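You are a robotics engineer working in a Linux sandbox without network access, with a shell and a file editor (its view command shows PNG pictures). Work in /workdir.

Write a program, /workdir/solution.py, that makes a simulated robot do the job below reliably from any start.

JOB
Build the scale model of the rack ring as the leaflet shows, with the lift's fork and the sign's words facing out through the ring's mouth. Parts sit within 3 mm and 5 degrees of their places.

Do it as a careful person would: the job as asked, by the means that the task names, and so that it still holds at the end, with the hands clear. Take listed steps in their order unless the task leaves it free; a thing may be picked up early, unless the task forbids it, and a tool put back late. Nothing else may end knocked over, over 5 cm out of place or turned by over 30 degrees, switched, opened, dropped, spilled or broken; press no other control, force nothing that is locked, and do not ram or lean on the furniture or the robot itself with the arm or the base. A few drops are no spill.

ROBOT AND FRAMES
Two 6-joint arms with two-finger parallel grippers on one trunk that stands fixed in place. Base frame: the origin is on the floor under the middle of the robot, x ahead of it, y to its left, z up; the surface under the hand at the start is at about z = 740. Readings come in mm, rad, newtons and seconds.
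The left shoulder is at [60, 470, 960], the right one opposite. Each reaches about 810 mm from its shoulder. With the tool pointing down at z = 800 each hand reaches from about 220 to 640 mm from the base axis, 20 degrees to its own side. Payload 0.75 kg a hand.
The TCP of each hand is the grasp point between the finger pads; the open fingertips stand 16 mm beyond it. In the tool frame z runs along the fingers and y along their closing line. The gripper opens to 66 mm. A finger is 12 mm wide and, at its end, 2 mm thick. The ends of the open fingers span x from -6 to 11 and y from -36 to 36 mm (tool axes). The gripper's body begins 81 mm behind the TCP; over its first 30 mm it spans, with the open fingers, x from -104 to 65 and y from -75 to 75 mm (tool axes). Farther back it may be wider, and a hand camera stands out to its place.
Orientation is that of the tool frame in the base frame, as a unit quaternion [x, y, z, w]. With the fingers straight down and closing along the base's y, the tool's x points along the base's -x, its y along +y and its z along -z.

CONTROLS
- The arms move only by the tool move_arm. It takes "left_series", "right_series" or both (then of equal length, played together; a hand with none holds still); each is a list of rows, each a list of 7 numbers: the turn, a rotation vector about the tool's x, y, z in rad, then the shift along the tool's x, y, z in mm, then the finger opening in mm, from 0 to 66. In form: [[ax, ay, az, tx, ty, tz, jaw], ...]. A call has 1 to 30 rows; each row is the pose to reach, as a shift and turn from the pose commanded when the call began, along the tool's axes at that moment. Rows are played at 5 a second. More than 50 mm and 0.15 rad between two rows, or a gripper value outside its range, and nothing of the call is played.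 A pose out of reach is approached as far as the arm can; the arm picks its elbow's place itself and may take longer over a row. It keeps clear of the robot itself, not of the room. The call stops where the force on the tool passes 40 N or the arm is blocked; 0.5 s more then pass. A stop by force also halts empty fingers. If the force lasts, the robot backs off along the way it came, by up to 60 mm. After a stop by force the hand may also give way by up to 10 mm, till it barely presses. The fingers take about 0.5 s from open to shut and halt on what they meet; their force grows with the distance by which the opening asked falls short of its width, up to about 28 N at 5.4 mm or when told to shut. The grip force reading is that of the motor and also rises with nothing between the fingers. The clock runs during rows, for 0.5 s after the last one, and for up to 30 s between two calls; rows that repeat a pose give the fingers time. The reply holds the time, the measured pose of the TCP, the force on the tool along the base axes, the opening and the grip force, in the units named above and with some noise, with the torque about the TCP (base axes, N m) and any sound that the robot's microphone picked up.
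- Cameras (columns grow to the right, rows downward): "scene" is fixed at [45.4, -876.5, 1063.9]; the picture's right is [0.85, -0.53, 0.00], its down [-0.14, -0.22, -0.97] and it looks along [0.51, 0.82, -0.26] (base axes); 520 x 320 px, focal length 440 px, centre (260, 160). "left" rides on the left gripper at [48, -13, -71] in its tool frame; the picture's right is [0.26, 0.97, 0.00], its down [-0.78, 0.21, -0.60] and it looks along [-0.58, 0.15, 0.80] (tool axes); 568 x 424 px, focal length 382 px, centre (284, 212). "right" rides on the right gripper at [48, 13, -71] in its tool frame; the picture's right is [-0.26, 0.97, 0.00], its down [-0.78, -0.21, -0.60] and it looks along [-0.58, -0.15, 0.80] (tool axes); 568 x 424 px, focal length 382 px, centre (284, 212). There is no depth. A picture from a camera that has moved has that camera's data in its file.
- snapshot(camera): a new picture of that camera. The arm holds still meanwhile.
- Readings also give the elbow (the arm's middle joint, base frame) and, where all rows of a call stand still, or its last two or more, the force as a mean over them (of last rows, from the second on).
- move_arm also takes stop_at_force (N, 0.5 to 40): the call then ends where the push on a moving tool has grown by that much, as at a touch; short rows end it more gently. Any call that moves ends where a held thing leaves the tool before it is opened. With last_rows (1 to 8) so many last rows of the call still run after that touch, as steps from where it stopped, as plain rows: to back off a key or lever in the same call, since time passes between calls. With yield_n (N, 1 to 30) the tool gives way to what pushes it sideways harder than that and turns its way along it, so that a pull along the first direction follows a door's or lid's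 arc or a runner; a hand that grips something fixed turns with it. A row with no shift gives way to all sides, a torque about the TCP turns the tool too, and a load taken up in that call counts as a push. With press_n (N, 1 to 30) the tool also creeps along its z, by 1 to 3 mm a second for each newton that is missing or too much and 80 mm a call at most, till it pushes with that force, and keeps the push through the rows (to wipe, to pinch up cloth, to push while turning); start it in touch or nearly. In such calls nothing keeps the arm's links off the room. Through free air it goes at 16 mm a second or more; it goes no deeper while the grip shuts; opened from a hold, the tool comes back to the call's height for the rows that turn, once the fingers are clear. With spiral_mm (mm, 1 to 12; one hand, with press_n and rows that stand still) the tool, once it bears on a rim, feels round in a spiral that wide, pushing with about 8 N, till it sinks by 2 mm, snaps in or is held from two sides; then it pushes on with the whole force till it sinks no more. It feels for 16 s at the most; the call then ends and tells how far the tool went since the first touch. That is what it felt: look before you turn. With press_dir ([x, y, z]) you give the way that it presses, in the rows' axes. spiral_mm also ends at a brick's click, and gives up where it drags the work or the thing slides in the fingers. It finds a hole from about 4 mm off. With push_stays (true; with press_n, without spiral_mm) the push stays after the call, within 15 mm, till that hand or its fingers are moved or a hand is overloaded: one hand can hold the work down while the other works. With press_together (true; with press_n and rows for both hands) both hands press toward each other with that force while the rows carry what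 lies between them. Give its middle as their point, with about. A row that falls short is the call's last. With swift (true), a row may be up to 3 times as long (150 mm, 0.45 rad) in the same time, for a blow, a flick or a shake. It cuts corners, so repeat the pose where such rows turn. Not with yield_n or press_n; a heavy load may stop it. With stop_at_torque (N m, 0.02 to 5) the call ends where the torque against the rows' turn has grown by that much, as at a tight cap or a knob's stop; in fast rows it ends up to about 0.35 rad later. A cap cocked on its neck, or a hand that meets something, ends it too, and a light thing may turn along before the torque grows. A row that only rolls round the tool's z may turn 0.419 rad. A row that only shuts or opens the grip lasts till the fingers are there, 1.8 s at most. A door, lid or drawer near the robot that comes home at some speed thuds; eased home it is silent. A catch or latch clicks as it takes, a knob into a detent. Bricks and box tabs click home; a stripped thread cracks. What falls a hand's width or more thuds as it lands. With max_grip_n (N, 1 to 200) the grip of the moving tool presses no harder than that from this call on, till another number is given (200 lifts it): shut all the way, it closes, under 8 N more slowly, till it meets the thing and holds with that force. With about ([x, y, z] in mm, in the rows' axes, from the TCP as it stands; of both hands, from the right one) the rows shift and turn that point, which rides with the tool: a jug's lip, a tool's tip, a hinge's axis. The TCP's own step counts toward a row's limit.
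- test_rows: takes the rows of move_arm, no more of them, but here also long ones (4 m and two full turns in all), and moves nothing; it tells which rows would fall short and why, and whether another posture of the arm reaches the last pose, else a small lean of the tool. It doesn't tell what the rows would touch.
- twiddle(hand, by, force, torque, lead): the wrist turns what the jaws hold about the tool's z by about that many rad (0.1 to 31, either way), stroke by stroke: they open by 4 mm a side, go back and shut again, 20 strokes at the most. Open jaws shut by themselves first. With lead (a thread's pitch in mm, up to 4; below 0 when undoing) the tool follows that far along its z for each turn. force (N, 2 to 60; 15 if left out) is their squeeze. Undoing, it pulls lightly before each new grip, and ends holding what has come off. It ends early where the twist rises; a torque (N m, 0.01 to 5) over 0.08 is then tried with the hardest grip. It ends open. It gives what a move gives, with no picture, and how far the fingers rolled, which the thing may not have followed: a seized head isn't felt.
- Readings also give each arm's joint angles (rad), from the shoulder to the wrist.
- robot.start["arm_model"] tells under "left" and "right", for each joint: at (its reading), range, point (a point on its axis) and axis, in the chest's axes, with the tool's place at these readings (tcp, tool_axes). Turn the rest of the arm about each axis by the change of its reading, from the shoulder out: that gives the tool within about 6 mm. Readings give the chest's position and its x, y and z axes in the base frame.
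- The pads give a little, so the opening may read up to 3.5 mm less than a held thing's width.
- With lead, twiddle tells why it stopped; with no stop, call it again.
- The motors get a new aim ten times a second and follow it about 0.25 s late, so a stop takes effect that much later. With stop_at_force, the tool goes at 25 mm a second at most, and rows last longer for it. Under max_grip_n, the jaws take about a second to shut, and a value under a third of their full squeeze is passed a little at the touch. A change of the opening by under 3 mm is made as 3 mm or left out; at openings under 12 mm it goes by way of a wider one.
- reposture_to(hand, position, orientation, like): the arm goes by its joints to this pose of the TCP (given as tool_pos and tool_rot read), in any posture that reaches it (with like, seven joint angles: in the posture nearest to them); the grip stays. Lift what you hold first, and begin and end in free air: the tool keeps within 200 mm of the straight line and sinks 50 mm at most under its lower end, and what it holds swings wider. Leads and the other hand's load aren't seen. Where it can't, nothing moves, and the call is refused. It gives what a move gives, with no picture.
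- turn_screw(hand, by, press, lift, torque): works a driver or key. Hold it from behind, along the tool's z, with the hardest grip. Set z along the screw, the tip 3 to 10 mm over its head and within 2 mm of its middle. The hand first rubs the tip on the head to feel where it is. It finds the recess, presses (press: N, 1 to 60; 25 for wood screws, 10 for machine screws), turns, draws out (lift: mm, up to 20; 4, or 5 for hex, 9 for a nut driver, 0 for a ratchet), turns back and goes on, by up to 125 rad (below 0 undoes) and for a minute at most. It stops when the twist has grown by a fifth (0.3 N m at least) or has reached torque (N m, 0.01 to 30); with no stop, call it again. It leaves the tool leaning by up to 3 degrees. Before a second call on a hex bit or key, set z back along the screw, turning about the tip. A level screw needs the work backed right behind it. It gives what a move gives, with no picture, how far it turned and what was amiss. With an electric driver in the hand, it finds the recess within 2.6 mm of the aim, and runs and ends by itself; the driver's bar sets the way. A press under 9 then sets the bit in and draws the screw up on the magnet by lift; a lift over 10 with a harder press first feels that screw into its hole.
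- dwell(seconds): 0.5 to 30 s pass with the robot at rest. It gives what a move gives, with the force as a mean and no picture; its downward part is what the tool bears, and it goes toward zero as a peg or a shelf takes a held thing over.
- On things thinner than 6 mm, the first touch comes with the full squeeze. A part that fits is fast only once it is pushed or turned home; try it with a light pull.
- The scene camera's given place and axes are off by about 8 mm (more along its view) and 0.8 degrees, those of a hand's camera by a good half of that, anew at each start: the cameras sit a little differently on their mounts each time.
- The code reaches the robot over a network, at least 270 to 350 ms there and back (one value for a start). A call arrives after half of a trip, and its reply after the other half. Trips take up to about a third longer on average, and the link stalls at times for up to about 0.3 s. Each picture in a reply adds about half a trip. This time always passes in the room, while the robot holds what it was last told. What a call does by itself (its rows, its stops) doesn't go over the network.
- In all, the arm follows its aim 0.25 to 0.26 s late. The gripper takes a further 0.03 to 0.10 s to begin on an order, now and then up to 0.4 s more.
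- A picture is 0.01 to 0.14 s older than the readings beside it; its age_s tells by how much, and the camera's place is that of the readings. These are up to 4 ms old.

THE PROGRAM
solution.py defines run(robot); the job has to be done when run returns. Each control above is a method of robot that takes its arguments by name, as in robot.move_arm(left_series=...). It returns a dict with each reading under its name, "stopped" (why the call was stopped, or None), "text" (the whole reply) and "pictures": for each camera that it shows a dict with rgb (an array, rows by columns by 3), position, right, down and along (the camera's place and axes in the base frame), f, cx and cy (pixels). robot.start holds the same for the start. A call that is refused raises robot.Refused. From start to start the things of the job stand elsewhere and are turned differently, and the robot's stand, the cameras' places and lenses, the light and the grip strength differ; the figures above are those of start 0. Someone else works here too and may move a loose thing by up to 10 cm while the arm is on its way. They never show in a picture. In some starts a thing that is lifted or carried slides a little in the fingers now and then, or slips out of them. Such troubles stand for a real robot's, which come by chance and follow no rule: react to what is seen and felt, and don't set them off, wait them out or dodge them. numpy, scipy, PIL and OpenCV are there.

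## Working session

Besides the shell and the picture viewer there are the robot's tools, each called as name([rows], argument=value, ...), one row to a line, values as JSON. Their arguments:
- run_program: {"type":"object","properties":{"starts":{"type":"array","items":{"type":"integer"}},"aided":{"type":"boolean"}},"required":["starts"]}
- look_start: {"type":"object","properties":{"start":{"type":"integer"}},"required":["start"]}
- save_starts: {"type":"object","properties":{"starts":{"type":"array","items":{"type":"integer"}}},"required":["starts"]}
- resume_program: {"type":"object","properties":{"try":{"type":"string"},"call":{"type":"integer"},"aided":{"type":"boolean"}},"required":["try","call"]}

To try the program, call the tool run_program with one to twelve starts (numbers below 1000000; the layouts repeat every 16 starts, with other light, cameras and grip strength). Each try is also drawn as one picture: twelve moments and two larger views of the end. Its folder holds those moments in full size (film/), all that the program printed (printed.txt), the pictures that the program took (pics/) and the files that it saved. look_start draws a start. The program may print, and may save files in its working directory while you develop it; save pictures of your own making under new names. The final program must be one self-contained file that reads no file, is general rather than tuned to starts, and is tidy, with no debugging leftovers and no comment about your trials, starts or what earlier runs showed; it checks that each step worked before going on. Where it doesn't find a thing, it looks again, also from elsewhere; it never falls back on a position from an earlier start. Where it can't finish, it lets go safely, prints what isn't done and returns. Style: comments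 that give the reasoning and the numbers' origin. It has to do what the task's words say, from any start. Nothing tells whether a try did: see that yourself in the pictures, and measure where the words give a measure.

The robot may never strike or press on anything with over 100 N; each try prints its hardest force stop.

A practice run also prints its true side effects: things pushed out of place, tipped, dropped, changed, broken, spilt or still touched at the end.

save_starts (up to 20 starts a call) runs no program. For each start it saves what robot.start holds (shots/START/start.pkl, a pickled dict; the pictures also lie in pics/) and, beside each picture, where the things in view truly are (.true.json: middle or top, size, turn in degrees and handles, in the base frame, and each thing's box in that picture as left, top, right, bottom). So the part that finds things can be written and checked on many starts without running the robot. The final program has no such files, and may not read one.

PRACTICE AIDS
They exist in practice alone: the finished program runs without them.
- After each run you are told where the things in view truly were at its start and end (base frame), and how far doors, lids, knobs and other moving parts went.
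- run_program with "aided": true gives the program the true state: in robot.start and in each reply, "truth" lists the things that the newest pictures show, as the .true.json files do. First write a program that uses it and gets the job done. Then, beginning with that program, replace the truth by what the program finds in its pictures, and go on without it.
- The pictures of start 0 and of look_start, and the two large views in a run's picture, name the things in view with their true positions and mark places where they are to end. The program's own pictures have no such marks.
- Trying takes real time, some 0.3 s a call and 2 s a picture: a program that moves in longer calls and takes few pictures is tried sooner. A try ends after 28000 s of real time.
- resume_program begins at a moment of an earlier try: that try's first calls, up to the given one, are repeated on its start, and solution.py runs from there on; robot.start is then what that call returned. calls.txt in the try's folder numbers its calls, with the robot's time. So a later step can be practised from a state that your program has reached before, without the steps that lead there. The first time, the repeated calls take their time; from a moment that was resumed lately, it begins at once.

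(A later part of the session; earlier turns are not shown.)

```bash
cd /workdir; ls -la . src tools data runs; wc -l src/* tools/*; cat src/a_geom.py src/c_shape.py
```

```text
.:
total 52
drwxr-xr-x 10 agent agent 4096 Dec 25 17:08 .
drwxr-xr-x 22 root  root  4096 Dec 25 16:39 ..
drwxr-xr-x  2 agent agent 4096 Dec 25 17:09 data
drwxr-xr-x  2 agent agent 4096 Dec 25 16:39 pics
drwxr-xr-x  7 agent agent 4096 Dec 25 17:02 runs
drwxr-xr-x 18 agent agent 4096 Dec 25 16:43 shots
-rw-r--r--  1 agent agent 8244 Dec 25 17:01 solution.py
drwxr-xr-x  2 agent agent 4096 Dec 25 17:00 src
drwxr-xr-x  3 agent agent 4096 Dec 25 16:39 start0
drwxr-xr-x  2 agent agent 4096 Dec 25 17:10 tools
drwxr-xr-x  2 agent agent 4096 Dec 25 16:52 view

data:
total 604
drwxr-xr-x  2 agent agent   4096 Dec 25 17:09 .
drwxr-xr-x 10 agent agent   4096 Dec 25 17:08 ..
-rw-r--r--  1 agent agent 609230 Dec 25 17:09 cal6.pkl

runs:
total 40
drwxr-xr-x  7 agent agent  4096 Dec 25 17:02 .
drwxr-xr-x 10 agent agent  4096 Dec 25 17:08 ..
drwxr-xr-x  3 agent agent  4096 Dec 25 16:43 002_start1
drwxr-xr-x  4 agent agent  4096 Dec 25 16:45 003_start0
drwxr-xr-x  4 agent agent  4096 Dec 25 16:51 004_start9
drwxr-xr-x  4 agent agent  4096 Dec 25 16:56 005_start6
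drwxr-xr-x  4 agent agent 16384 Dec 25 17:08 006_start6

src:
total 32
drwxr-xr-x  2 agent agent  4096 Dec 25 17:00 .
drwxr-xr-x 10 agent agent  4096 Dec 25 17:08 ..
-rw-r--r--  1 agent agent  1738 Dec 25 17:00 a_geom.py
-rw-r--r--  1 agent agent  5334 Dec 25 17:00 c_shape.py
-rw-r--r--  1 agent agent 12156 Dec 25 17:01 e_fit.py

tools:
total 56
drwxr-xr-x  2 agent agent 4096 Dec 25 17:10 .
drwxr-xr-x 10 agent agent 4096 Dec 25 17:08 ..
-rw-r--r--  1 agent agent 1596 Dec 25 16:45 base0.py
-rw-r--r--  1 agent agent  604 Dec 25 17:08 calfit.py
-rw-r--r--  1 agent agent  658 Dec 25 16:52 crops.py
-rw-r--r--  1 agent agent 1252 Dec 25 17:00 dev.py
-rw-r--r--  1 agent agent 1108 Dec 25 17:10 errfit.py
-rw-r--r--  1 agent agent 5174 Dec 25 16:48 expl.py
-rw-r--r--  1 agent agent 1610 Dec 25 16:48 kin.py
-rw-r--r--  1 agent agent  839 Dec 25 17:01 m_board.py
-rw-r--r--  1 agent agent  548 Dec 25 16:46 mont.py
-rw-r--r--  1 agent agent 2364 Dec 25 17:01 pfit.py
-rw-r--r--  1 agent agent  336 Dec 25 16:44 up.py
   81 src/a_geom.py
  126 src/c_shape.py
  233 src/e_fit.py
   27 tools/base0.py
    9 tools/calfit.py
   12 tools/crops.py
   25 tools/dev.py
   18 tools/errfit.py
   93 tools/expl.py
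   36 tools/kin.py
   17 tools/m_board.py
   12 tools/mont.py
   41 tools/pfit.py
    9 tools/up.py
  739 total
import itertools

import cv2
import numpy as np
from scipy.spatial import ConvexHull, cKDTree
from scipy.spatial.transform import Rotation

# ======================================================================================
# Poses: 4 x 4 matrices, millimetres and radians
# ======================================================================================

DEG = np.pi / 180
X, Y, Z = np.eye(3)
TABLE = 740.0  # height of the table top, from the task


def pose(R=None, p=(0, 0, 0)):
    T = np.eye(4)
    if R is not None:
        T[:3, :3] = R
    T[:3, 3] = p
    return T


def rot(v):
    """Rotation matrix of a rotation vector."""
    return cv2.Rodrigues(np.asarray(v, float))[0]


def rotvec(R):
    return Rotation.from_matrix(R).as_rotvec()


def shift(*p):
    return pose(None, p if len(p) == 3 else p[0])


def turn(v):
    return pose(rot(v))


def flat(x, y, z, yaw):
    return pose(rot(Z * yaw), (x, y, z))


def inv(T):
    return pose(T[:3, :3].T, -T[:3, :3].T @ T[:3, 3])


def carry(T, P):
    """Points P, given in the frame T, in T's parent frame."""
    return np.asarray(P, float) @ T[:3, :3].T + T[:3, 3]


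def nudged(T, d):
    """T turned about its own origin by d[:3] and shifted by d[3:], both in its parent's axes."""
    return pose(rot(d[:3]) @ T[:3, :3], T[:3, 3] + d[3:])


def gap(A, B):
    """The d for which nudged(B, d) is A."""
    return np.r_[rotvec(A[:3, :3] @ B[:3, :3].T), A[:3, 3] - B[:3, 3]]


def norm(v):
    return np.linalg.norm(v, axis=-1)


def unit(v):
    v = np.asarray(v, float)
    return v / np.maximum(norm(v), 1e-9)[..., None]


def yaw_of(T):
    return np.arctan2(T[1, 0], T[0, 0])


def grid(*axes):
    return np.array(list(itertools.product(*axes)), float)


# ======================================================================================
# Shapes: convex solids, which hide things and collide, and points along the visible edges
# ======================================================================================

def rect(x0, x1, y0, y1):
    return np.array([[x0, y0], [x1, y0], [x1, y1], [x0, y1]], float)


def square(width):
    return rect(-width / 2, width / 2, -width / 2, width / 2)


def arc(radius, first, last, pieces):
    a = np.linspace(first, last, pieces + 1) * DEG
    return radius * np.c_[np.cos(a), np.sin(a)]


def circle(radius, pieces=24):
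    return arc(radius, 0, 360, pieces)[:-1]


def at_height(outline, z):
    return np.c_[outline, np.full(len(outline), float(z))]


class Solid:
    """A convex body as its corners and its planes (normal, offset; negative inside)."""

    def __init__(self, corners):
        self.corners = np.asarray(corners, float)
        self.planes = np.unique(ConvexHull(self.corners).equations.round(5), axis=0)
        self.centre = (self.corners.min(0) + self.corners.max(0)) / 2
        self.radius = norm(self.corners - self.centre).max()

    def distance(self, P):
        """Signed distance of points; a little too small off the corners, which errs on the safe side."""
        return (P @ self.planes[:, :3].T + self.planes[:, 3]).max(-1)

    def hides(self, eye, P, grow):
        """Which of the points lie behind this body (grown by so many mm), seen from the eye."""
        rays = P - eye
        u = np.clip(rays @ (self.centre - eye) / (rays * rays).sum(1), 0, 1)
        near = np.flatnonzero(norm(eye + u[:, None] * rays - self.centre) < self.radius + 2 * max(grow, 0))
        hidden = np.zeros(len(P), bool)
        if len(near):
            outside = self.planes[:, :3] @ eye + self.planes[:, 3] - grow
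            rate = rays[near] @ self.planes[:, :3].T
            rate[np.abs(rate) < 1e-9] = 1e-9
            meet = -outside / rate
            enter = np.where(rate < 0, meet, 0).max(1)
            leave = np.where(rate > 0, meet, 1).min(1)
            hidden[near] = np.maximum(enter, 0) < np.minimum(leave, 1)
        return hidden


class Shape:
    """A rigid thing as the cameras see it. Edge points are laid out `spacing` mm apart."""

    def __init__(self, spacing):
        self.spacing = spacing
        self.solids, self.rows, self.patches = [], [], []
        self.lines = 0

    def count(self, length):
        return max(1, int(round(length / self.spacing)))

    def line(self, a, b, weight=1.0, faces=None):
        """An edge from a to b. With faces (two normals) it shows only where it is the outline."""
        a, b = np.asarray(a, float), np.asarray(b, float)
        n = self.count(norm(b - a))
        faces = np.zeros(6) if faces is None else np.ravel(faces)
        for u in (np.arange(n) + 0.5) / n:
            self.rows.append(np.r_[a + u * (b - a), (b - a) / n, faces, weight, self.lines])
        self.lines += 1

    def loop(self, points, weight=1.0):
        first = self.lines
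        for a, b in zip(points, np.roll(points, -1, 0)):
            self.line(a, b, weight)
            if len(points) > 8:  # the pieces of a curve count as one edge
                self.lines = first
        self.lines = max(self.lines, first + 1)

    def body(self, low, high, edges=(1, 1, 1), solid=True, rounded=False):
        """A body between two rings of points; edges weighs its low ring, its sides and its high ring."""
        if solid:
            self.solids.append(Solid(np.r_[low, high]))
        if edges[0]:
            self.loop(low, edges[0])
        if edges[2]:
            self.loop(high, edges[2])
        if edges[1]:
            normals = unit(np.cross(np.roll(low, -1, 0) - low, high - low))
            for k in range(len(low)):
                self.line(low[k], high[k], edges[1], (normals[k - 1], normals[k]) if rounded else None)

    def prism(self, outline, z0, z1, edges=(1, 1, 1), top=None, place=np.eye(4), **options):
        low, high = at_height(outline, z0), at_height(outline if top is None else top, z1)
        self.body(carry(place, low), carry(place, high), edges, **options)

    def patch(self, colour, points, normal=Z):
        """Points of the surface that show this colour."""
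        self.patches += [(colour, np.asarray(p, float), np.asarray(normal, float)) for p in points]

    def done(self):
        rows = np.array(self.rows)
        self.P, self.step, self.faces = rows[:, :3], rows[:, 3:6], rows[:, 6:12].reshape(-1, 2, 3)
        self.weight, self.edge = rows[:, 12], rows[:, 13].astype(int)
        self.corners = np.vstack([s.corners for s in self.solids])
        self.centre = (self.corners.min(0) + self.corners.max(0)) / 2
        self.radius = norm(self.corners - self.centre).max()
        return self

    def distance(self, P):
        return np.min([s.distance(P) for s in self.solids], 0)

    def hides(self, eye, P, grow):
        hidden = np.zeros(len(P), bool)
        rays = P - eye
        u = np.clip(rays @ (self.centre - eye) / (rays * rays).sum(1), 0, 1)
        near = np.flatnonzero(norm(eye + u[:, None] * rays - self.centre) < self.radius + 2 * max(grow, 0))
        if len(near):
            hidden[near] = np.any([s.hides(eye, P[near], grow) for s in self.solids], 0)
        return hidden
```

```bash
cd /workdir; cat src/e_fit.py; cat tools/dev.py tools/pfit.py tools/m_board.py
```

```text
# ======================================================================================
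# Fitting shapes to pictures by their edges
# ======================================================================================

class Var:
    """A pose that a fit may change, with what is known of it beforehand.

    spread is (turn in rad, shift in mm), six such numbers, or a covariance; None holds it fixed."""

    def __init__(self, T, spread=None):
        self.T, self.prior = T.copy(), T.copy()
        self.cov = None if spread is None else np.asarray(spread, float)
        if spread is not None and self.cov.ndim == 1:
            self.cov = np.diag(np.repeat(self.cov, 6 // len(self.cov)) ** 2)
        self.free = spread is not None
        self.info = np.linalg.inv(self.cov) if self.free else None


def product(chain):
    T = np.eye(4)
    for var in chain:
        T = T @ var.T
    return T


class Picture:
    """One picture, with its gradients in brightness and two colour differences."""

    # Colour differences are weighted up: white parts on pale wood differ mostly in hue.
    MIX = np.array([[0.333, 0.333, 0.333], [0.7, -0.7, 0], [0.5, 0.5, -1.0]], np.float32)

    def __init__(self, shot):
        self.rgb = np.asarray(shot["rgb"], np.uint8)
        self.f, self.c = float(shot["f"]), np.array([shot["cx"], shot["cy"]]) - 0.5
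        axes = np.c_[shot["right"], shot["down"], shot["along"]]
        self.given = pose(Rotation.from_matrix(axes).as_matrix(), shot["position"])
        self.size = np.array(self.rgb.shape[1::-1])
        image = cv2.GaussianBlur(self.rgb.astype(np.float32) @ self.MIX.T, (0, 0), 0.6)
        self.gx = cv2.Sobel(image, -1, 1, 0, scale=1 / 8)
        self.gy = cv2.Sobel(image, -1, 0, 1, scale=1 / 8)
        self.grain = max(0.7, float(np.percentile(np.hypot(norm(self.gx), norm(self.gy)), 40)))
        self.fields = {}

    def field(self, blur):
        """Thin edges as unit numbers of twice their angle, blurred so that a lone edge still gives 1.

        Summed along a shape's edges, true edges add up while clutter cancels out."""
        if blur not in self.fields:
            g = (self.gx * self.gx - self.gy * self.gy).sum(2) + 2j * (self.gx * self.gy).sum(2)
            size, angle = np.sqrt(np.abs(g)).astype(np.float32), np.angle(g) / 2
            rows, columns = np.indices(size.shape, np.float32)
            du, dv = np.cos(angle).astype(np.float32), np.sin(angle).astype(np.float32)
            for sign in (1, -1):
                beside = cv2.remap(np.sqrt(np.abs(g)).astype(np.float32), columns + sign * du, rows + sign * dv,
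                                   cv2.INTER_LINEAR)
                size = size * (size >= beside)
            size = np.maximum(size - 1.8 * self.grain, 0)
            thin = size / (size + 2.0) * np.exp(2j * angle)
            soft = [cv2.GaussianBlur(part.astype(np.float32), (0, 0), blur) for part in (thin.real, thin.imag)]
            soft = (soft[0] + 1j * soft[1]) * blur * 2.5
            self.fields[blur] = np.pad(soft / np.maximum(np.abs(soft), 1), 1).astype(np.complex64)
        return self.fields[blur]

    def agreement(self, uv, normal, blur):
        """From -1 to 1: how well the picture shows an edge with this normal at these pixels."""
        at = np.clip(np.rint(uv).astype(int) + 1, 0, self.size + 1)
        return (self.field(blur)[at[..., 1], at[..., 0]] * (normal[..., 0] - 1j * normal[..., 1]) ** 2).real

    def project(self, P):
        """Pixels of points given in the camera's frame."""
        return self.f * P[..., :2] / np.maximum(P[..., 2:], 1.0) + self.c

    def inside(self, uv, margin=2):
        return ((uv > margin) & (uv < self.size - 1 - margin)).all(-1)

    def edges_near(self, uv, normal, reach, most=4):
        """The strongest edges across each normal: their offsets (px) and their credibility (0 to 1)."""
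        steps = np.arange(-reach - 1, reach + 2)
        along = normal[:, ::-1] * [-1, 1]
        across, askew = 0, 0
        for side in (-1.2, 0, 1.2):  # a short stretch of the edge evens out grain and jags
            at = (uv + side * along)[:, None] + steps[:, None] * normal[:, None]
            gx, gy = (cv2.remap(g, at.astype(np.float32), None, cv2.INTER_CUBIC) for g in (self.gx, self.gy))
            across = across + (gx * normal[:, :1, None] + gy * normal[:, 1:, None]) / 3
            askew = askew + (gx * along[:, :1, None] + gy * along[:, 1:, None]) / 3
        across, askew = norm(across), norm(askew)[:, 1:-1]
        before, here, after = across[:, :-2], across[:, 1:-1], across[:, 2:]
        peak = (here >= before) & (here > after)
        offset = steps[1:-1] + 0.5 * (after - before) / np.maximum(2 * here - before - after, 1e-6)
        strength = np.maximum(here - 2 * askew - 1.2 * self.grain, 0) * peak
        # Sharpening leaves a faint echo beside each strong edge.
        strength *= here > 0.3 * cv2.dilate(here.astype(np.float32), np.ones((1, 7)))
        best = np.argsort(-strength, 1)[:, :most]
        strength = np.take_along_axis(strength, best, 1)
        return np.take_along_axis(offset, best, 1).clip(-reach - 1, reach + 1), strength / (strength + 3.0)


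class Sight:
    """One shape in one picture. Camera and shape are each placed by a chain of Vars."""

    def __init__(self, picture, camera, shape, chain, blockers=(), trust=1.0):
        self.picture, self.camera, self.shape, self.chain = picture, camera, shape, chain
        self.blockers, self.trust = blockers, trust  # blockers: (shape, chain, mm to grow it by)

    def relative(self):
        return inv(product(self.camera)) @ product(self.chain)

    def choose(self):
        """Pick the edge points that can be seen, and weigh them by the length of edge they stand for."""
        shape, picture, M = self.shape, self.picture, self.relative()
        eye, P = inv(M)[:3, 3], carry(M, shape.P)
        facing = np.einsum("nkd,nd->nk", shape.faces, eye - shape.P)
        keep = np.flatnonzero((P[:, 2] > 15) & picture.inside(picture.project(P)) & (facing.prod(1) <= 0))
        keep = keep[~shape.hides(eye, shape.P[keep], -0.12)]
        for other, chain, grow in self.blockers:
            to_other = inv(product(chain)) @ product(self.chain)
            keep = keep[~other.hides(carry(to_other, eye), carry(to_other, shape.P[keep]), grow)]
        uv = picture.project(P[keep])
        along = picture.project(carry(M, shape.P[keep] + 0.1 * shape.step[keep])) - uv
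        length, along = 10 * norm(along), unit(along)
        weight = shape.weight[keep] * np.minimum(length / 4, 1)
        if len(keep) > 1:  # two edges within 2.5 px blur into one that lies at neither
            i, j = cKDTree(uv).query_pairs(4.0, output_type="ndarray").T
            apart = np.abs(cross2(along[i], uv[j] - uv[i]))
            close = (np.abs(cross2(along[i], along[j])) < 0.25) & (apart > 0.35) & (apart < 2.5)
            close &= shape.edge[keep[i]] != shape.edge[keep[j]]
            weight[np.unique(np.r_[i[close], j[close]])] *= 0.25
        self.keep, self.uv, self.weight = keep, uv, weight
        self.normal = along[:, ::-1] * [1, -1]

    def measure(self, reach):
        self.choose()
        self.offset = self.credit = np.zeros((0, 4))
        if len(self.keep):
            self.offset, self.credit = self.picture.edges_near(self.uv, self.normal, reach)

    def errors(self, blur):
        """Per point: how far (px) the matching edge lies along the normal, and how sure the match is."""
        uv = self.picture.project(carry(self.relative(), self.shape.P[self.keep]))
        miss = self.offset - ((uv - self.uv) * self.normal).sum(1)[:, None]
        like = self.credit * np.exp(-0.5 * (miss / blur) ** 2)
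        total = like.sum(1)
        return (like * miss).sum(1) / (total + 1e-9), total / (total + 0.12)

    def pulls(self):
        """World points, and the pixels along each normal that a world shift of the point makes."""
        C = product(self.camera)
        P = carry(product(self.chain), self.shape.P[self.keep])
        Pc = carry(inv(C), P)
        slope = np.c_[self.normal, -(self.normal * Pc[:, :2]).sum(1) / Pc[:, 2]] * self.picture.f / Pc[:, 2:]
        return P, slope @ C[:3, :3].T

    def jacobian(self, index):
        P, slope = self.pulls()
        J = np.zeros((len(P), 6 * len(index)))
        for chain, sign in ((self.chain, 1), (self.camera, -1)):
            parent = np.eye(4)
            for var in chain:
                here = parent @ var.T
                if var.free:
                    k, R = 6 * index[id(var)], parent[:3, :3]
                    J[:, k:k + 6] += sign * np.c_[np.cross(P - here[:3, 3], slope) @ R, slope @ R]
                parent = here
        return J

    def support(self):
        """How many points' worth of edge should show, and the share of it that does."""
        sure = self.errors(0.9)[1]
        return self.weight.sum(), (self.weight * sure).sum() / (self.weight.sum() + 1e-9)


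def cross2(a, b):
    return a[..., 0] * b[..., 1] - a[..., 1] * b[..., 0]


def fit(sights, reaches=(10, 6, 4, 3)):
    """Move the free Vars till the shapes' edges lie on the pictures' edges; leaves each Var's cov.

    Every point is drawn softly to all edges near it, and the softness shrinks with the reach."""
    free = list({id(v): v for s in sights for v in s.camera + s.chain if v.free}.values())
    index = {id(v): k for k, v in enumerate(free)}
    for reach in reaches:
        for s in sights:
            s.measure(reach)
        for blur in np.geomspace(reach / 2, max(reach / 5, 0.6), 5):
            H, g = np.zeros((6 * len(free),) * 2), np.zeros(6 * len(free))
            for k, v in enumerate(free):
                H[6 * k:6 * k + 6, 6 * k:6 * k + 6] = v.info
                g[6 * k:6 * k + 6] = v.info @ gap(v.prior, v.T)
            for s in sights:
                if len(s.keep):
                    miss, sure = s.errors(blur)
                    w = s.weight * sure
                    # Points of one edge share its errors, so a long edge counts less than its points.
                    edge = s.shape.edge[s.keep]
                    w = s.trust * w / (1 + np.bincount(edge, w)[edge] / 12) / (0.6 * blur) ** 2
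                    J = s.jacobian(index)
                    H += J.T @ (w[:, None] * J)
                    g += J.T @ (w * miss)
            step = np.linalg.solve(H, g)
            for k, v in enumerate(free):
                v.T = nudged(v.T, step[6 * k:6 * k + 6])
    cov = np.linalg.inv(H)
    for k, v in enumerate(free):
        v.cov = cov[6 * k:6 * k + 6, 6 * k:6 * k + 6]


def aim_search(sights, turn_by, roll_by, blur=2.0, most=3):
    """The likeliest turns of the camera (up to so many rad) that bring the shapes onto the picture's edges."""
    picture, camera = sights[0].picture, product(sights[0].camera)
    for s in sights:
        s.choose()
    P = np.vstack([carry(s.relative(), s.shape.P[s.keep]) for s in sights])
    normal, weight = np.vstack([s.normal for s in sights]), np.hstack([s.weight for s in sights])
    if len(P) < 5:
        return []
    some = np.linspace(0, len(P) - 1, min(len(P), 260)).astype(int)
    P, normal, weight = P[some], normal[some], weight[some]
    pitch = 1.5 * blur / picture.f
    spread = np.sqrt(np.mean(norm(picture.project(P) - picture.project(P).mean(0)) ** 2)) + 1
    pans = np.arange(-turn_by, turn_by + 1e-9, pitch)
    rolls = np.linspace(-roll_by, roll_by, 1 + 2 * int(np.ceil(roll_by * spread / (1.5 * blur))))
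    axis = unit(P.mean(0))
    across = unit(np.cross(Y, axis))
    turns = Rotation.from_rotvec(grid(pans, pans) @ np.array([across, np.cross(axis, across)])).as_matrix()
    score = np.array([picture.agreement(picture.project((P @ rot(axis * roll).T) @ turns.transpose(0, 2, 1)),
                                        normal, blur) @ weight for roll in rolls])
    best = score.max(0).reshape(len(pans), -1).astype(np.float32)
    peaks = np.flatnonzero(best == cv2.dilate(best, np.ones((5, 5))))
    peaks = peaks[np.argsort(-best.flat[peaks])][:most]
    return [camera @ pose((turns[k] @ rot(axis * rolls[score[:, k].argmax()])).T) for k in peaks]


import glob,pickle,sys,os
_ns=globals()
for _f in sorted(glob.glob('/workdir/src/*.py')):
    exec(compile(open(_f).read(),_f,'exec'),_ns)
np.set_printoptions(precision=2,suppress=True,linewidth=200)
def load(f): return pickle.load(open(f,'rb'))
def draw(sights,scale=2,img=None,crop=None):
    p=sights[0].picture
    im=cv2.resize(p.rgb,None,fx=scale,fy=scale,interpolation=cv2.INTER_CUBIC) if img is None else img
    for s in sights:
        s.measure(3)
        if not len(s.keep): continue
        miss,sure=s.errors(0.9)
        for uv,k,w in zip(s.uv,sure,s.weight):
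            c=(0,255,0) if k>0.5 else (255,0,0)
            cv2.circle(im,tuple((((uv+0.5)*scale-0.5)*16).astype(int)),16 if scale>1.5 else 8,c,-1,cv2.LINE_AA,4)
    if crop:
        uv=np.vstack([s.uv for s in sights[:1]]); c=(uv.min(0)+uv.max(0))/2*scale if len(uv) else np.array([284,212])*scale
        im=cv2.getRectSubPix(im,(crop,crop),tuple(c))
    return im
def sheet(ims,cols,name='view/a.png'):
    ims=list(ims)
    while len(ims)%cols: ims.append(ims[0]*0)
    cv2.imwrite('/workdir/'+name,np.vstack([np.hstack(ims[i:i+cols]) for i in range(0,len(ims),cols)])[...,::-1])
def true_pose(t): return flat(t['centre'][0],t['centre'][1],t['foot_top_z'][0],t['yaw']*DEG)
# offline: fit a shape's dimensions over many views
class Frozen(Shape):
    counts=None
    def count(self,length):
        self.k=getattr(self,'k',-1)+1
        if self.k>=len(Frozen.counts): Frozen.counts.append(Shape.count(self,length))
        return Frozen.counts[self.k]
def pfit(build,params,names,sights,reaches=(6,4,3,3,3),sig=2.0,verbose=True):
    params=dict(params); p0=dict(params); Frozen.counts=[]
    free=list({id(v): v for s in sights for v in s.camera+s.chain if v.free}.values())
    index={id(v):k for k,v in enumerate(free)}; n=6*len(free); m=len(names)
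    for reach in reaches:
        sh=build(Frozen,**params)
        dP=np.array([(build(Frozen,**{**params,k:params[k]+0.01}).P-sh.P)/0.01 for k in names])
        for s in sights: s.shape=sh; s.measure(reach)
        for blur in np.geomspace(reach/2,max(reach/5,0.6),5):
            H=np.zeros((n+m,n+m)); g=np.zeros(n+m)
            for k,v in enumerate(free):
                H[6*k:6*k+6,6*k:6*k+6]=v.info; g[6*k:6*k+6]=v.info@gap(v.prior,v.T)
            for k,nm in enumerate(names): H[n+k,n+k]=1/sig**2; g[n+k]=(p0[nm]-params[nm])/sig**2
            for s in sights:
                if not len(s.keep): continue
                miss,sure=s.errors(blur); w=s.weight*sure; e=s.shape.edge[s.keep]
                w=w/(1+np.bincount(e,w)[e]/12)/(0.6*blur)**2
                _,slope=s.pulls(); sl=slope@product(s.chain)[:3,:3]
                J=np.c_[s.jacobian(index),np.einsum('knd,nd->nk',dP[:,s.keep],sl)]
                H+=J.T@(w[:,None]*J); g+=J.T@(w*miss)
            st=np.linalg.solve(H,g)
            for k,v in enumerate(free): v.T=nudged(v.T,st[6*k:6*k+6])
            for k,nm in enumerate(names): params[nm]+=st[n+k]; sh.P+=dP[k]*st[n+k]
    C=np.linalg.inv(H)
    if verbose: print(', '.join(f'{nm}={params[nm]:.2f}({np.sqrt(C[n+k,n+k]):.2f})' for k,nm in enumerate(names)))
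    return params
def acquire(pic,shape,chain,spread=(4*DEG,8),turn_by=8*DEG,roll_by=6*DEG,blockers=lambda cam:(),blur=3.0):
    cam=Var(pic.given,spread); s=Sight(pic,[cam],shape,chain,blockers(cam)); best=None
    for T in aim_search([s],turn_by,roll_by,blur,4):
        cam.T=T; fit([s],(12,8,5,3)); s.measure(3); n,sh=s.support()
        if best is None or n*(sh-0.3)>best[0]: best=(n*(sh-0.3),cam.T.copy(),n,sh)
    if best: cam.T=best[1]
    s.q=best[2:] if best else (0,0)
    return s
def board(Shape,t=12,ri=80,ro=132,half=29.3,rp=118,ap=10,dp=5,hp=6,ht=8,dt=2.5,ws=12,hs=5,hs2=7,wt=10,w=140,pi=8,po=8):
    s=Shape(4.0)
    s.prism(square(2*w),0,t,(0.2,0.3,1))
    for a in (-30,30,90,150,210):
        o=at_height(arc(ro,a-half,a+half,int(po)),t); i=at_height(arc(ri,a-half,a+half,int(pi)),t)
        for ring in (o,i):
            k=s.lines
            for p,q in zip(ring,ring[1:]): s.line(p,q); s.lines=k
            s.lines=k+1
        s.line(o[0],i[0]); s.line(o[-1],i[-1])
    s.spacing=1.5
    for a in (-30,30,90,150,210):
        for c in arc(rp,a-ap,a+ap,1):
            s.prism(c+circle(dp/2,12),t,t+hp,(1,1,0),rounded=True)
            s.prism(c+circle(dp/2,12),t+hp,t+ht,(0,0,1),top=c+circle(dt/2,12))
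    s.prism(square(ws),t,t+hs); s.prism(square(ws),t+hs,t+hs2,(0,0,1),top=square(wt))
    return s.done()
```

```bash
cd /workdir; cat tools/kin.py tools/expl.py tools/calfit.py; cat tools/mont.py tools/crops.py tools/up.py
```

```text
import numpy as np, json, time, pickle
from scipy.spatial.transform import Rotation as Rot
def rx(a): c,s=np.cos(a),np.sin(a); return np.array([[1,0,0],[0,c,-s],[0,s,c]])
def ry(a): c,s=np.cos(a),np.sin(a); return np.array([[c,0,s],[0,1,0],[-s,0,c]])
def rz(a): c,s=np.cos(a),np.sin(a); return np.array([[c,-s,0],[s,c,0],[0,0,1]])
D=np.radians
DOWN=np.diag([-1.,1,-1])
SH={'left':np.array([60,470,960.]),'right':np.array([60,-470,960.])}
SG={'left':-1,'right':1}
T0=np.array([[0,0,1],[0,1,0],[-1,0,0.]])
LO=np.array([-3.054,-1.815,0.035,-3.054,-1.8326,-3.054]); HI=np.array([3.054,1.2217,3.1067,3.054,2.199,3.054])
L1=np.hypot(59.55,300); A1=np.arctan2(59.55,300); L2=300.; L3=199.7
def fk(side,q):
    g=SG[side]
    R1=rz(g*q[0])@ry(q[1]); el=SH[side]+R1@[59.55,0,300]
    R2=R1@ry(q[2]-np.pi/2); w=el+R2[:,0]*L2
    R3=R2@rx(g*q[3])@ry(q[4])@rx(g*q[5])
    return w+R3[:,0]*L3,R3@T0
def ik(side,p,R,m=0.03):
    g=SG[side]; w=p-L3*R[:,2]-SH[side]
    a=np.arctan2(w[1],w[0]); r=np.hypot(w[0],w[1]); d=np.hypot(r,w[2])
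    c=(d*d-L1*L1-L2*L2)/(2*L1*L2)
    if abs(c)>1: return []
    b=np.arccos(c)
    q2=np.arctan2(r,w[2])-np.arctan2(L2*np.sin(b),L1+L2*np.cos(b))-A1
    q3=b+A1
    M=(rz(a)@ry(q2+q3-np.pi/2)).T@R@T0.T
    out=[]
    for s in (1,-1):
        q5=s*np.arccos(np.clip(M[0,0],-1,1))
        q4=np.arctan2(s*M[1,0],-s*M[2,0]); q6=np.arctan2(s*M[0,1],s*M[0,2])
        q=np.array([g*a,q2,q3,g*q4,q5,g*q6])
        if np.all(q>LO+m) and np.all(q<HI-m): out.append(q)
    return out
def q6(q7): return np.array(q7)[[0,1,3,4,5,6]]
def q7(q): return [float(q[0]),float(q[1]),0.0,*map(float,q[2:])]
from PIL import Image
CAMP={'left':np.array([48,-13,-71.]),'right':np.array([48,13,-71.])}
CAMR={'left':np.array([[0.257,0.966,0],[-0.776,0.207,-0.596],[-0.576,0.153,0.803]]).T,'right':np.array([[-0.257,0.966,0],[-0.776,-0.207,-0.596],[-0.576,-0.153,0.803]]).T}
for k in CAMR: CAMR[k]=Rot.from_matrix(CAMR[k]).as_matrix()
def grid(xs,ys,zs): return np.array(np.meshgrid(xs,ys,zs)).reshape(3,-1).T
HAND=np.vstack([grid([-8,11],[-38,38],[16,0]),grid([-20,20],[-50,50],[-25,-50]),grid(np.linspace(-104,65,7),np.linspace(-75,75,6),[-81,-111]),grid([-50,0,50],[-45,0,45],[-150,-200])])
def clear(pts,things):
    d=pts[:,2].min()-740
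    for t in things:
        l=(pts-t['centre'])@rz(D(t['yaw']))
        if t['name']=='leaflet':
            l2=(pts-t['centre'])@rz(D(t['yaw']))
            e=np.maximum(np.abs(l)-np.array(t['size'])/2,0); dd=np.linalg.norm(e,axis=1)
            pl=-( (l[:,1]+96)*0.87-(l[:,2]+132)*0.5)
            d=min(d,np.maximum(dd,pl).min()); continue
        e=np.maximum(np.abs(l)-np.array(t['size'])/2,0)
        d=min(d,np.linalg.norm(e,axis=1).min())
    return d
class Arm:
    def __init__(s,robot,side):
        s.r=robot; s.side=side; s.last=robot.start; s.log=[]
        s.p,s.R=s.meas(); s.jaw=66; s.q=q6(robot.start[side+'_joint angles'])
    def meas(s):
        return np.array(s.last[s.side+'_tool_pos']),Rot.from_quat(s.last[s.side+'_tool_rot']).as_matrix()
    def report(s,what):
        mp,mR=s.meas()
        print(s.side,what,np.round(s.p,1),'err',np.round(mp-s.p,1),np.round(np.degrees(Rot.from_matrix(mR@s.R.T).as_rotvec()),2),s.last['stopped'],'F',s.last[s.side+'_contact_force'],'q',s.last[s.side+'_joint angles'],'w',s.last[s.side+'_width'],s.last['clock'])
    def repo(s,q):
        p,R=fk(s.side,q)
        s.last=s.r.reposture_to(hand=s.side,position=p.tolist(),orientation=Rot.from_matrix(R).as_quat().tolist(),like=q7(q))
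        s.p,s.R,s.q=p,R,q; s.report('repo'); return s.last
    def poses(s,ps,**kw):
        for i in range(0,len(ps),29):
            c=ps[i:i+29]; c=c+[c[-1]]
            rows=[[*Rot.from_matrix(s.R.T@R).as_rotvec(),*(s.R.T@(p-s.p)),s.jaw] for p,R in c]
            s.last=s.r.move_arm(**{s.side+'_series':[[float(x) for x in r] for r in rows]},**kw)
            s.p,s.R=c[-1]
        s.q=min(ik(s.side,s.p,s.R,-1),key=lambda q:np.abs(q-s.q).sum())
        s.report('go'); return s.last
    def goq(s,q):
        n=1
        while True:
            ps=[fk(s.side,s.q+(q-s.q)*k/n) for k in range(n+1)]
            if all(np.linalg.norm(a[0]-b[0])<45 and Rot.from_matrix(a[1].T@b[1]).magnitude()<0.14 for a,b in zip(ps,ps[1:])): break
            n+=1
        s.q=q
        return s.poses(ps[1:])
    def go(s,p,R,jaw=None,step=35,astep=0.13,**kw):
        if jaw is not None: s.jaw=jaw
        p=np.array(p,float); d=p-s.p; w=Rot.from_matrix(s.R.T@R).as_rotvec()
        n=max(1,int(np.ceil(max(np.linalg.norm(d)/step,np.linalg.norm(w)/astep))))
        return s.poses([(s.p+d*k/n,s.R@Rot.from_rotvec(w*k/n).as_matrix()) for k in range(1,n+1)],**kw)
    def pathok(s,qa,qb,things,m=12):
        for u in np.linspace(0,1,25):
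            p,R=fk(s.side,qa+(qb-qa)*u)
            if clear(HAND@R.T+p,things)<m: return False
        return True
    def lifted(s,q,h):
        p,R=fk(s.side,q)
        for back in (0,30,60,100):
            v=SH[s.side]-p; v[2]=0; v/=np.linalg.norm(v)
            c=ik(s.side,p+[0,0,h]+v*back,R)
            c=[x for x in c if np.sign(x[4])==np.sign(q[4])]
            if c: return c[0]
    def travel(s,q,things):
        if s.pathok(s.q,q,things): s.goq(q); return True
        for h in (60,120,200):
            a,b=s.lifted(s.q,h),s.lifted(q,h)
            if a is None or b is None: continue
            if s.pathok(s.q,a,things) and s.pathok(a,b,things) and s.pathok(b,q,things):
                s.goq(a); s.goq(b); s.goq(q); return True
        return False
    def view(s,target,dist,az,el,things,tag,rolls=range(-180,180,15),up=0.1):
        # camera stands at azimuth az, elevation el from the target
        v=-np.array([np.cos(D(el))*np.cos(D(az)),np.cos(D(el))*np.sin(D(az)),np.sin(D(el))])
        x=np.array([-np.sin(D(az)),np.cos(D(az)),0]); C=np.c_[x,np.cross(v,x),v]
        cand=[]
        for ro in rolls:
            Rc=C@rz(D(ro))@rx(-up); R=Rc@CAMR[s.side].T; p=np.array(target)-v*dist-R@CAMP[s.side]
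            if clear(HAND@R.T+p,things)<18: continue
            for q in ik(s.side,p,R,0.12):
                if q[4]>0.25 and q[2]>0.35: cand.append((np.abs(q-s.q).sum(),q))
        for _,q in sorted(cand,key=lambda c:c[0]):
            if s.travel(q,things): return s.snap(tag+f'_{az:.0f}_{el:.0f}')
        print('no view',tag,az,el)
    def snap(s,tag,cam=None):
        cam=cam or s.side
        r=s.r.snapshot(camera=cam); pic=r['pictures'][cam]
        d=dict(pic); d['truth']=r.get('truth'); d['read']={k:v for k,v in s.last.items() if k not in('pictures','text')}; d['cmd']=(s.p,s.R); d['side']=cam; d['tag']=tag
        n=len(s.log); s.log.append(tag)
        pickle.dump(d,open(f'v_{s.side[0]}{n:03d}_{tag}.pkl','wb'))
        Image.fromarray(np.asarray(pic['rgb'],np.uint8)).save(f'v_{s.side[0]}{n:03d}_{tag}.png')
        return d
exec(open('/workdir/tools/dev.py').read()); exec(open('/workdir/tools/pfit.py').read()); exec(open('/workdir/tools/m_board.py').read())
sh=board(Shape,ri=80.06,ro=132.5,half=29.08,rp=119.6); out=[]; last=None
for f in sorted(glob.glob(sys.argv[1]+'/v_*.pkl')):
    d=load(f); p=Picture(d); t=[t for t in d['truth'] if t['name']=='model board']
    if not t: continue
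    B=Var(true_pose(t[0]))
    s=acquire(p,sh,[B]); 
    out.append(dict(f=f,tag=d['tag'],side=d['side'],C=s.camera[0].T,cov=s.camera[0].cov,given=p.given,q=s.q,read=d['read'],cmd=d['cmd'],B=B.T))
pickle.dump(out,open(sys.argv[2],'wb'))
import sys
from PIL import Image, ImageDraw
dst,cols,s,rot=sys.argv[1],int(sys.argv[2]),float(sys.argv[3]),int(sys.argv[4])
fs=sys.argv[5:]
ims=[Image.open(f).convert('RGB') for f in fs]
w=int(max(i.width for i in ims)*s);h=int(max(i.height for i in ims)*s)
W=Image.new('RGB',(w*cols,h*((len(ims)+cols-1)//cols)))
for k,(f,i) in enumerate(zip(fs,ims)):
    i=i.resize((int(i.width*s),int(i.height*s)),Image.LANCZOS).rotate(rot)
    ImageDraw.Draw(i).text((3,3),f.split('/')[-1],fill=(255,0,255))
    W.paste(i,((k%cols)*w,(k//cols)*h))
W.save(dst)
import sys,pickle,numpy as np,cv2
dst,cols,half,s=sys.argv[1],int(sys.argv[2]),int(sys.argv[3]),float(sys.argv[4])
ims=[]
for f in sys.argv[5:]:
    d=pickle.load(open(f,'rb')); rgb=np.asarray(d['rgb'],np.uint8)
    ang=np.degrees(np.arctan2(d['right'][2],-d['down'][2]))
    n=int(2*half*s)
    M=cv2.getRotationMatrix2D((284,185),ang,s); M[:,2]+=np.array([n/2-284,n/2-185])
    im=cv2.warpAffine(rgb,M,(n,n),flags=cv2.INTER_CUBIC)
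    cv2.putText(im,f.split('/')[-1][2:-4],(3,14),0,0.5,(255,0,255),1); ims.append(im)
while len(ims)%cols: ims.append(ims[0]*0)
cv2.imwrite(dst,np.vstack([np.hstack(ims[i:i+cols]) for i in range(0,len(ims),cols)])[...,::-1])
import sys
from PIL import Image
src,dst,s=sys.argv[1],sys.argv[2],float(sys.argv[3])
im=Image.open(src).convert('RGB')
if len(sys.argv)>4:
    im=im.crop(tuple(map(int,sys.argv[4].split(','))))
im=im.resize((int(im.width*s),int(im.height*s)),Image.LANCZOS)
if len(sys.argv)>5: im=im.rotate(float(sys.argv[5]),expand=True)
im.save(dst)
```

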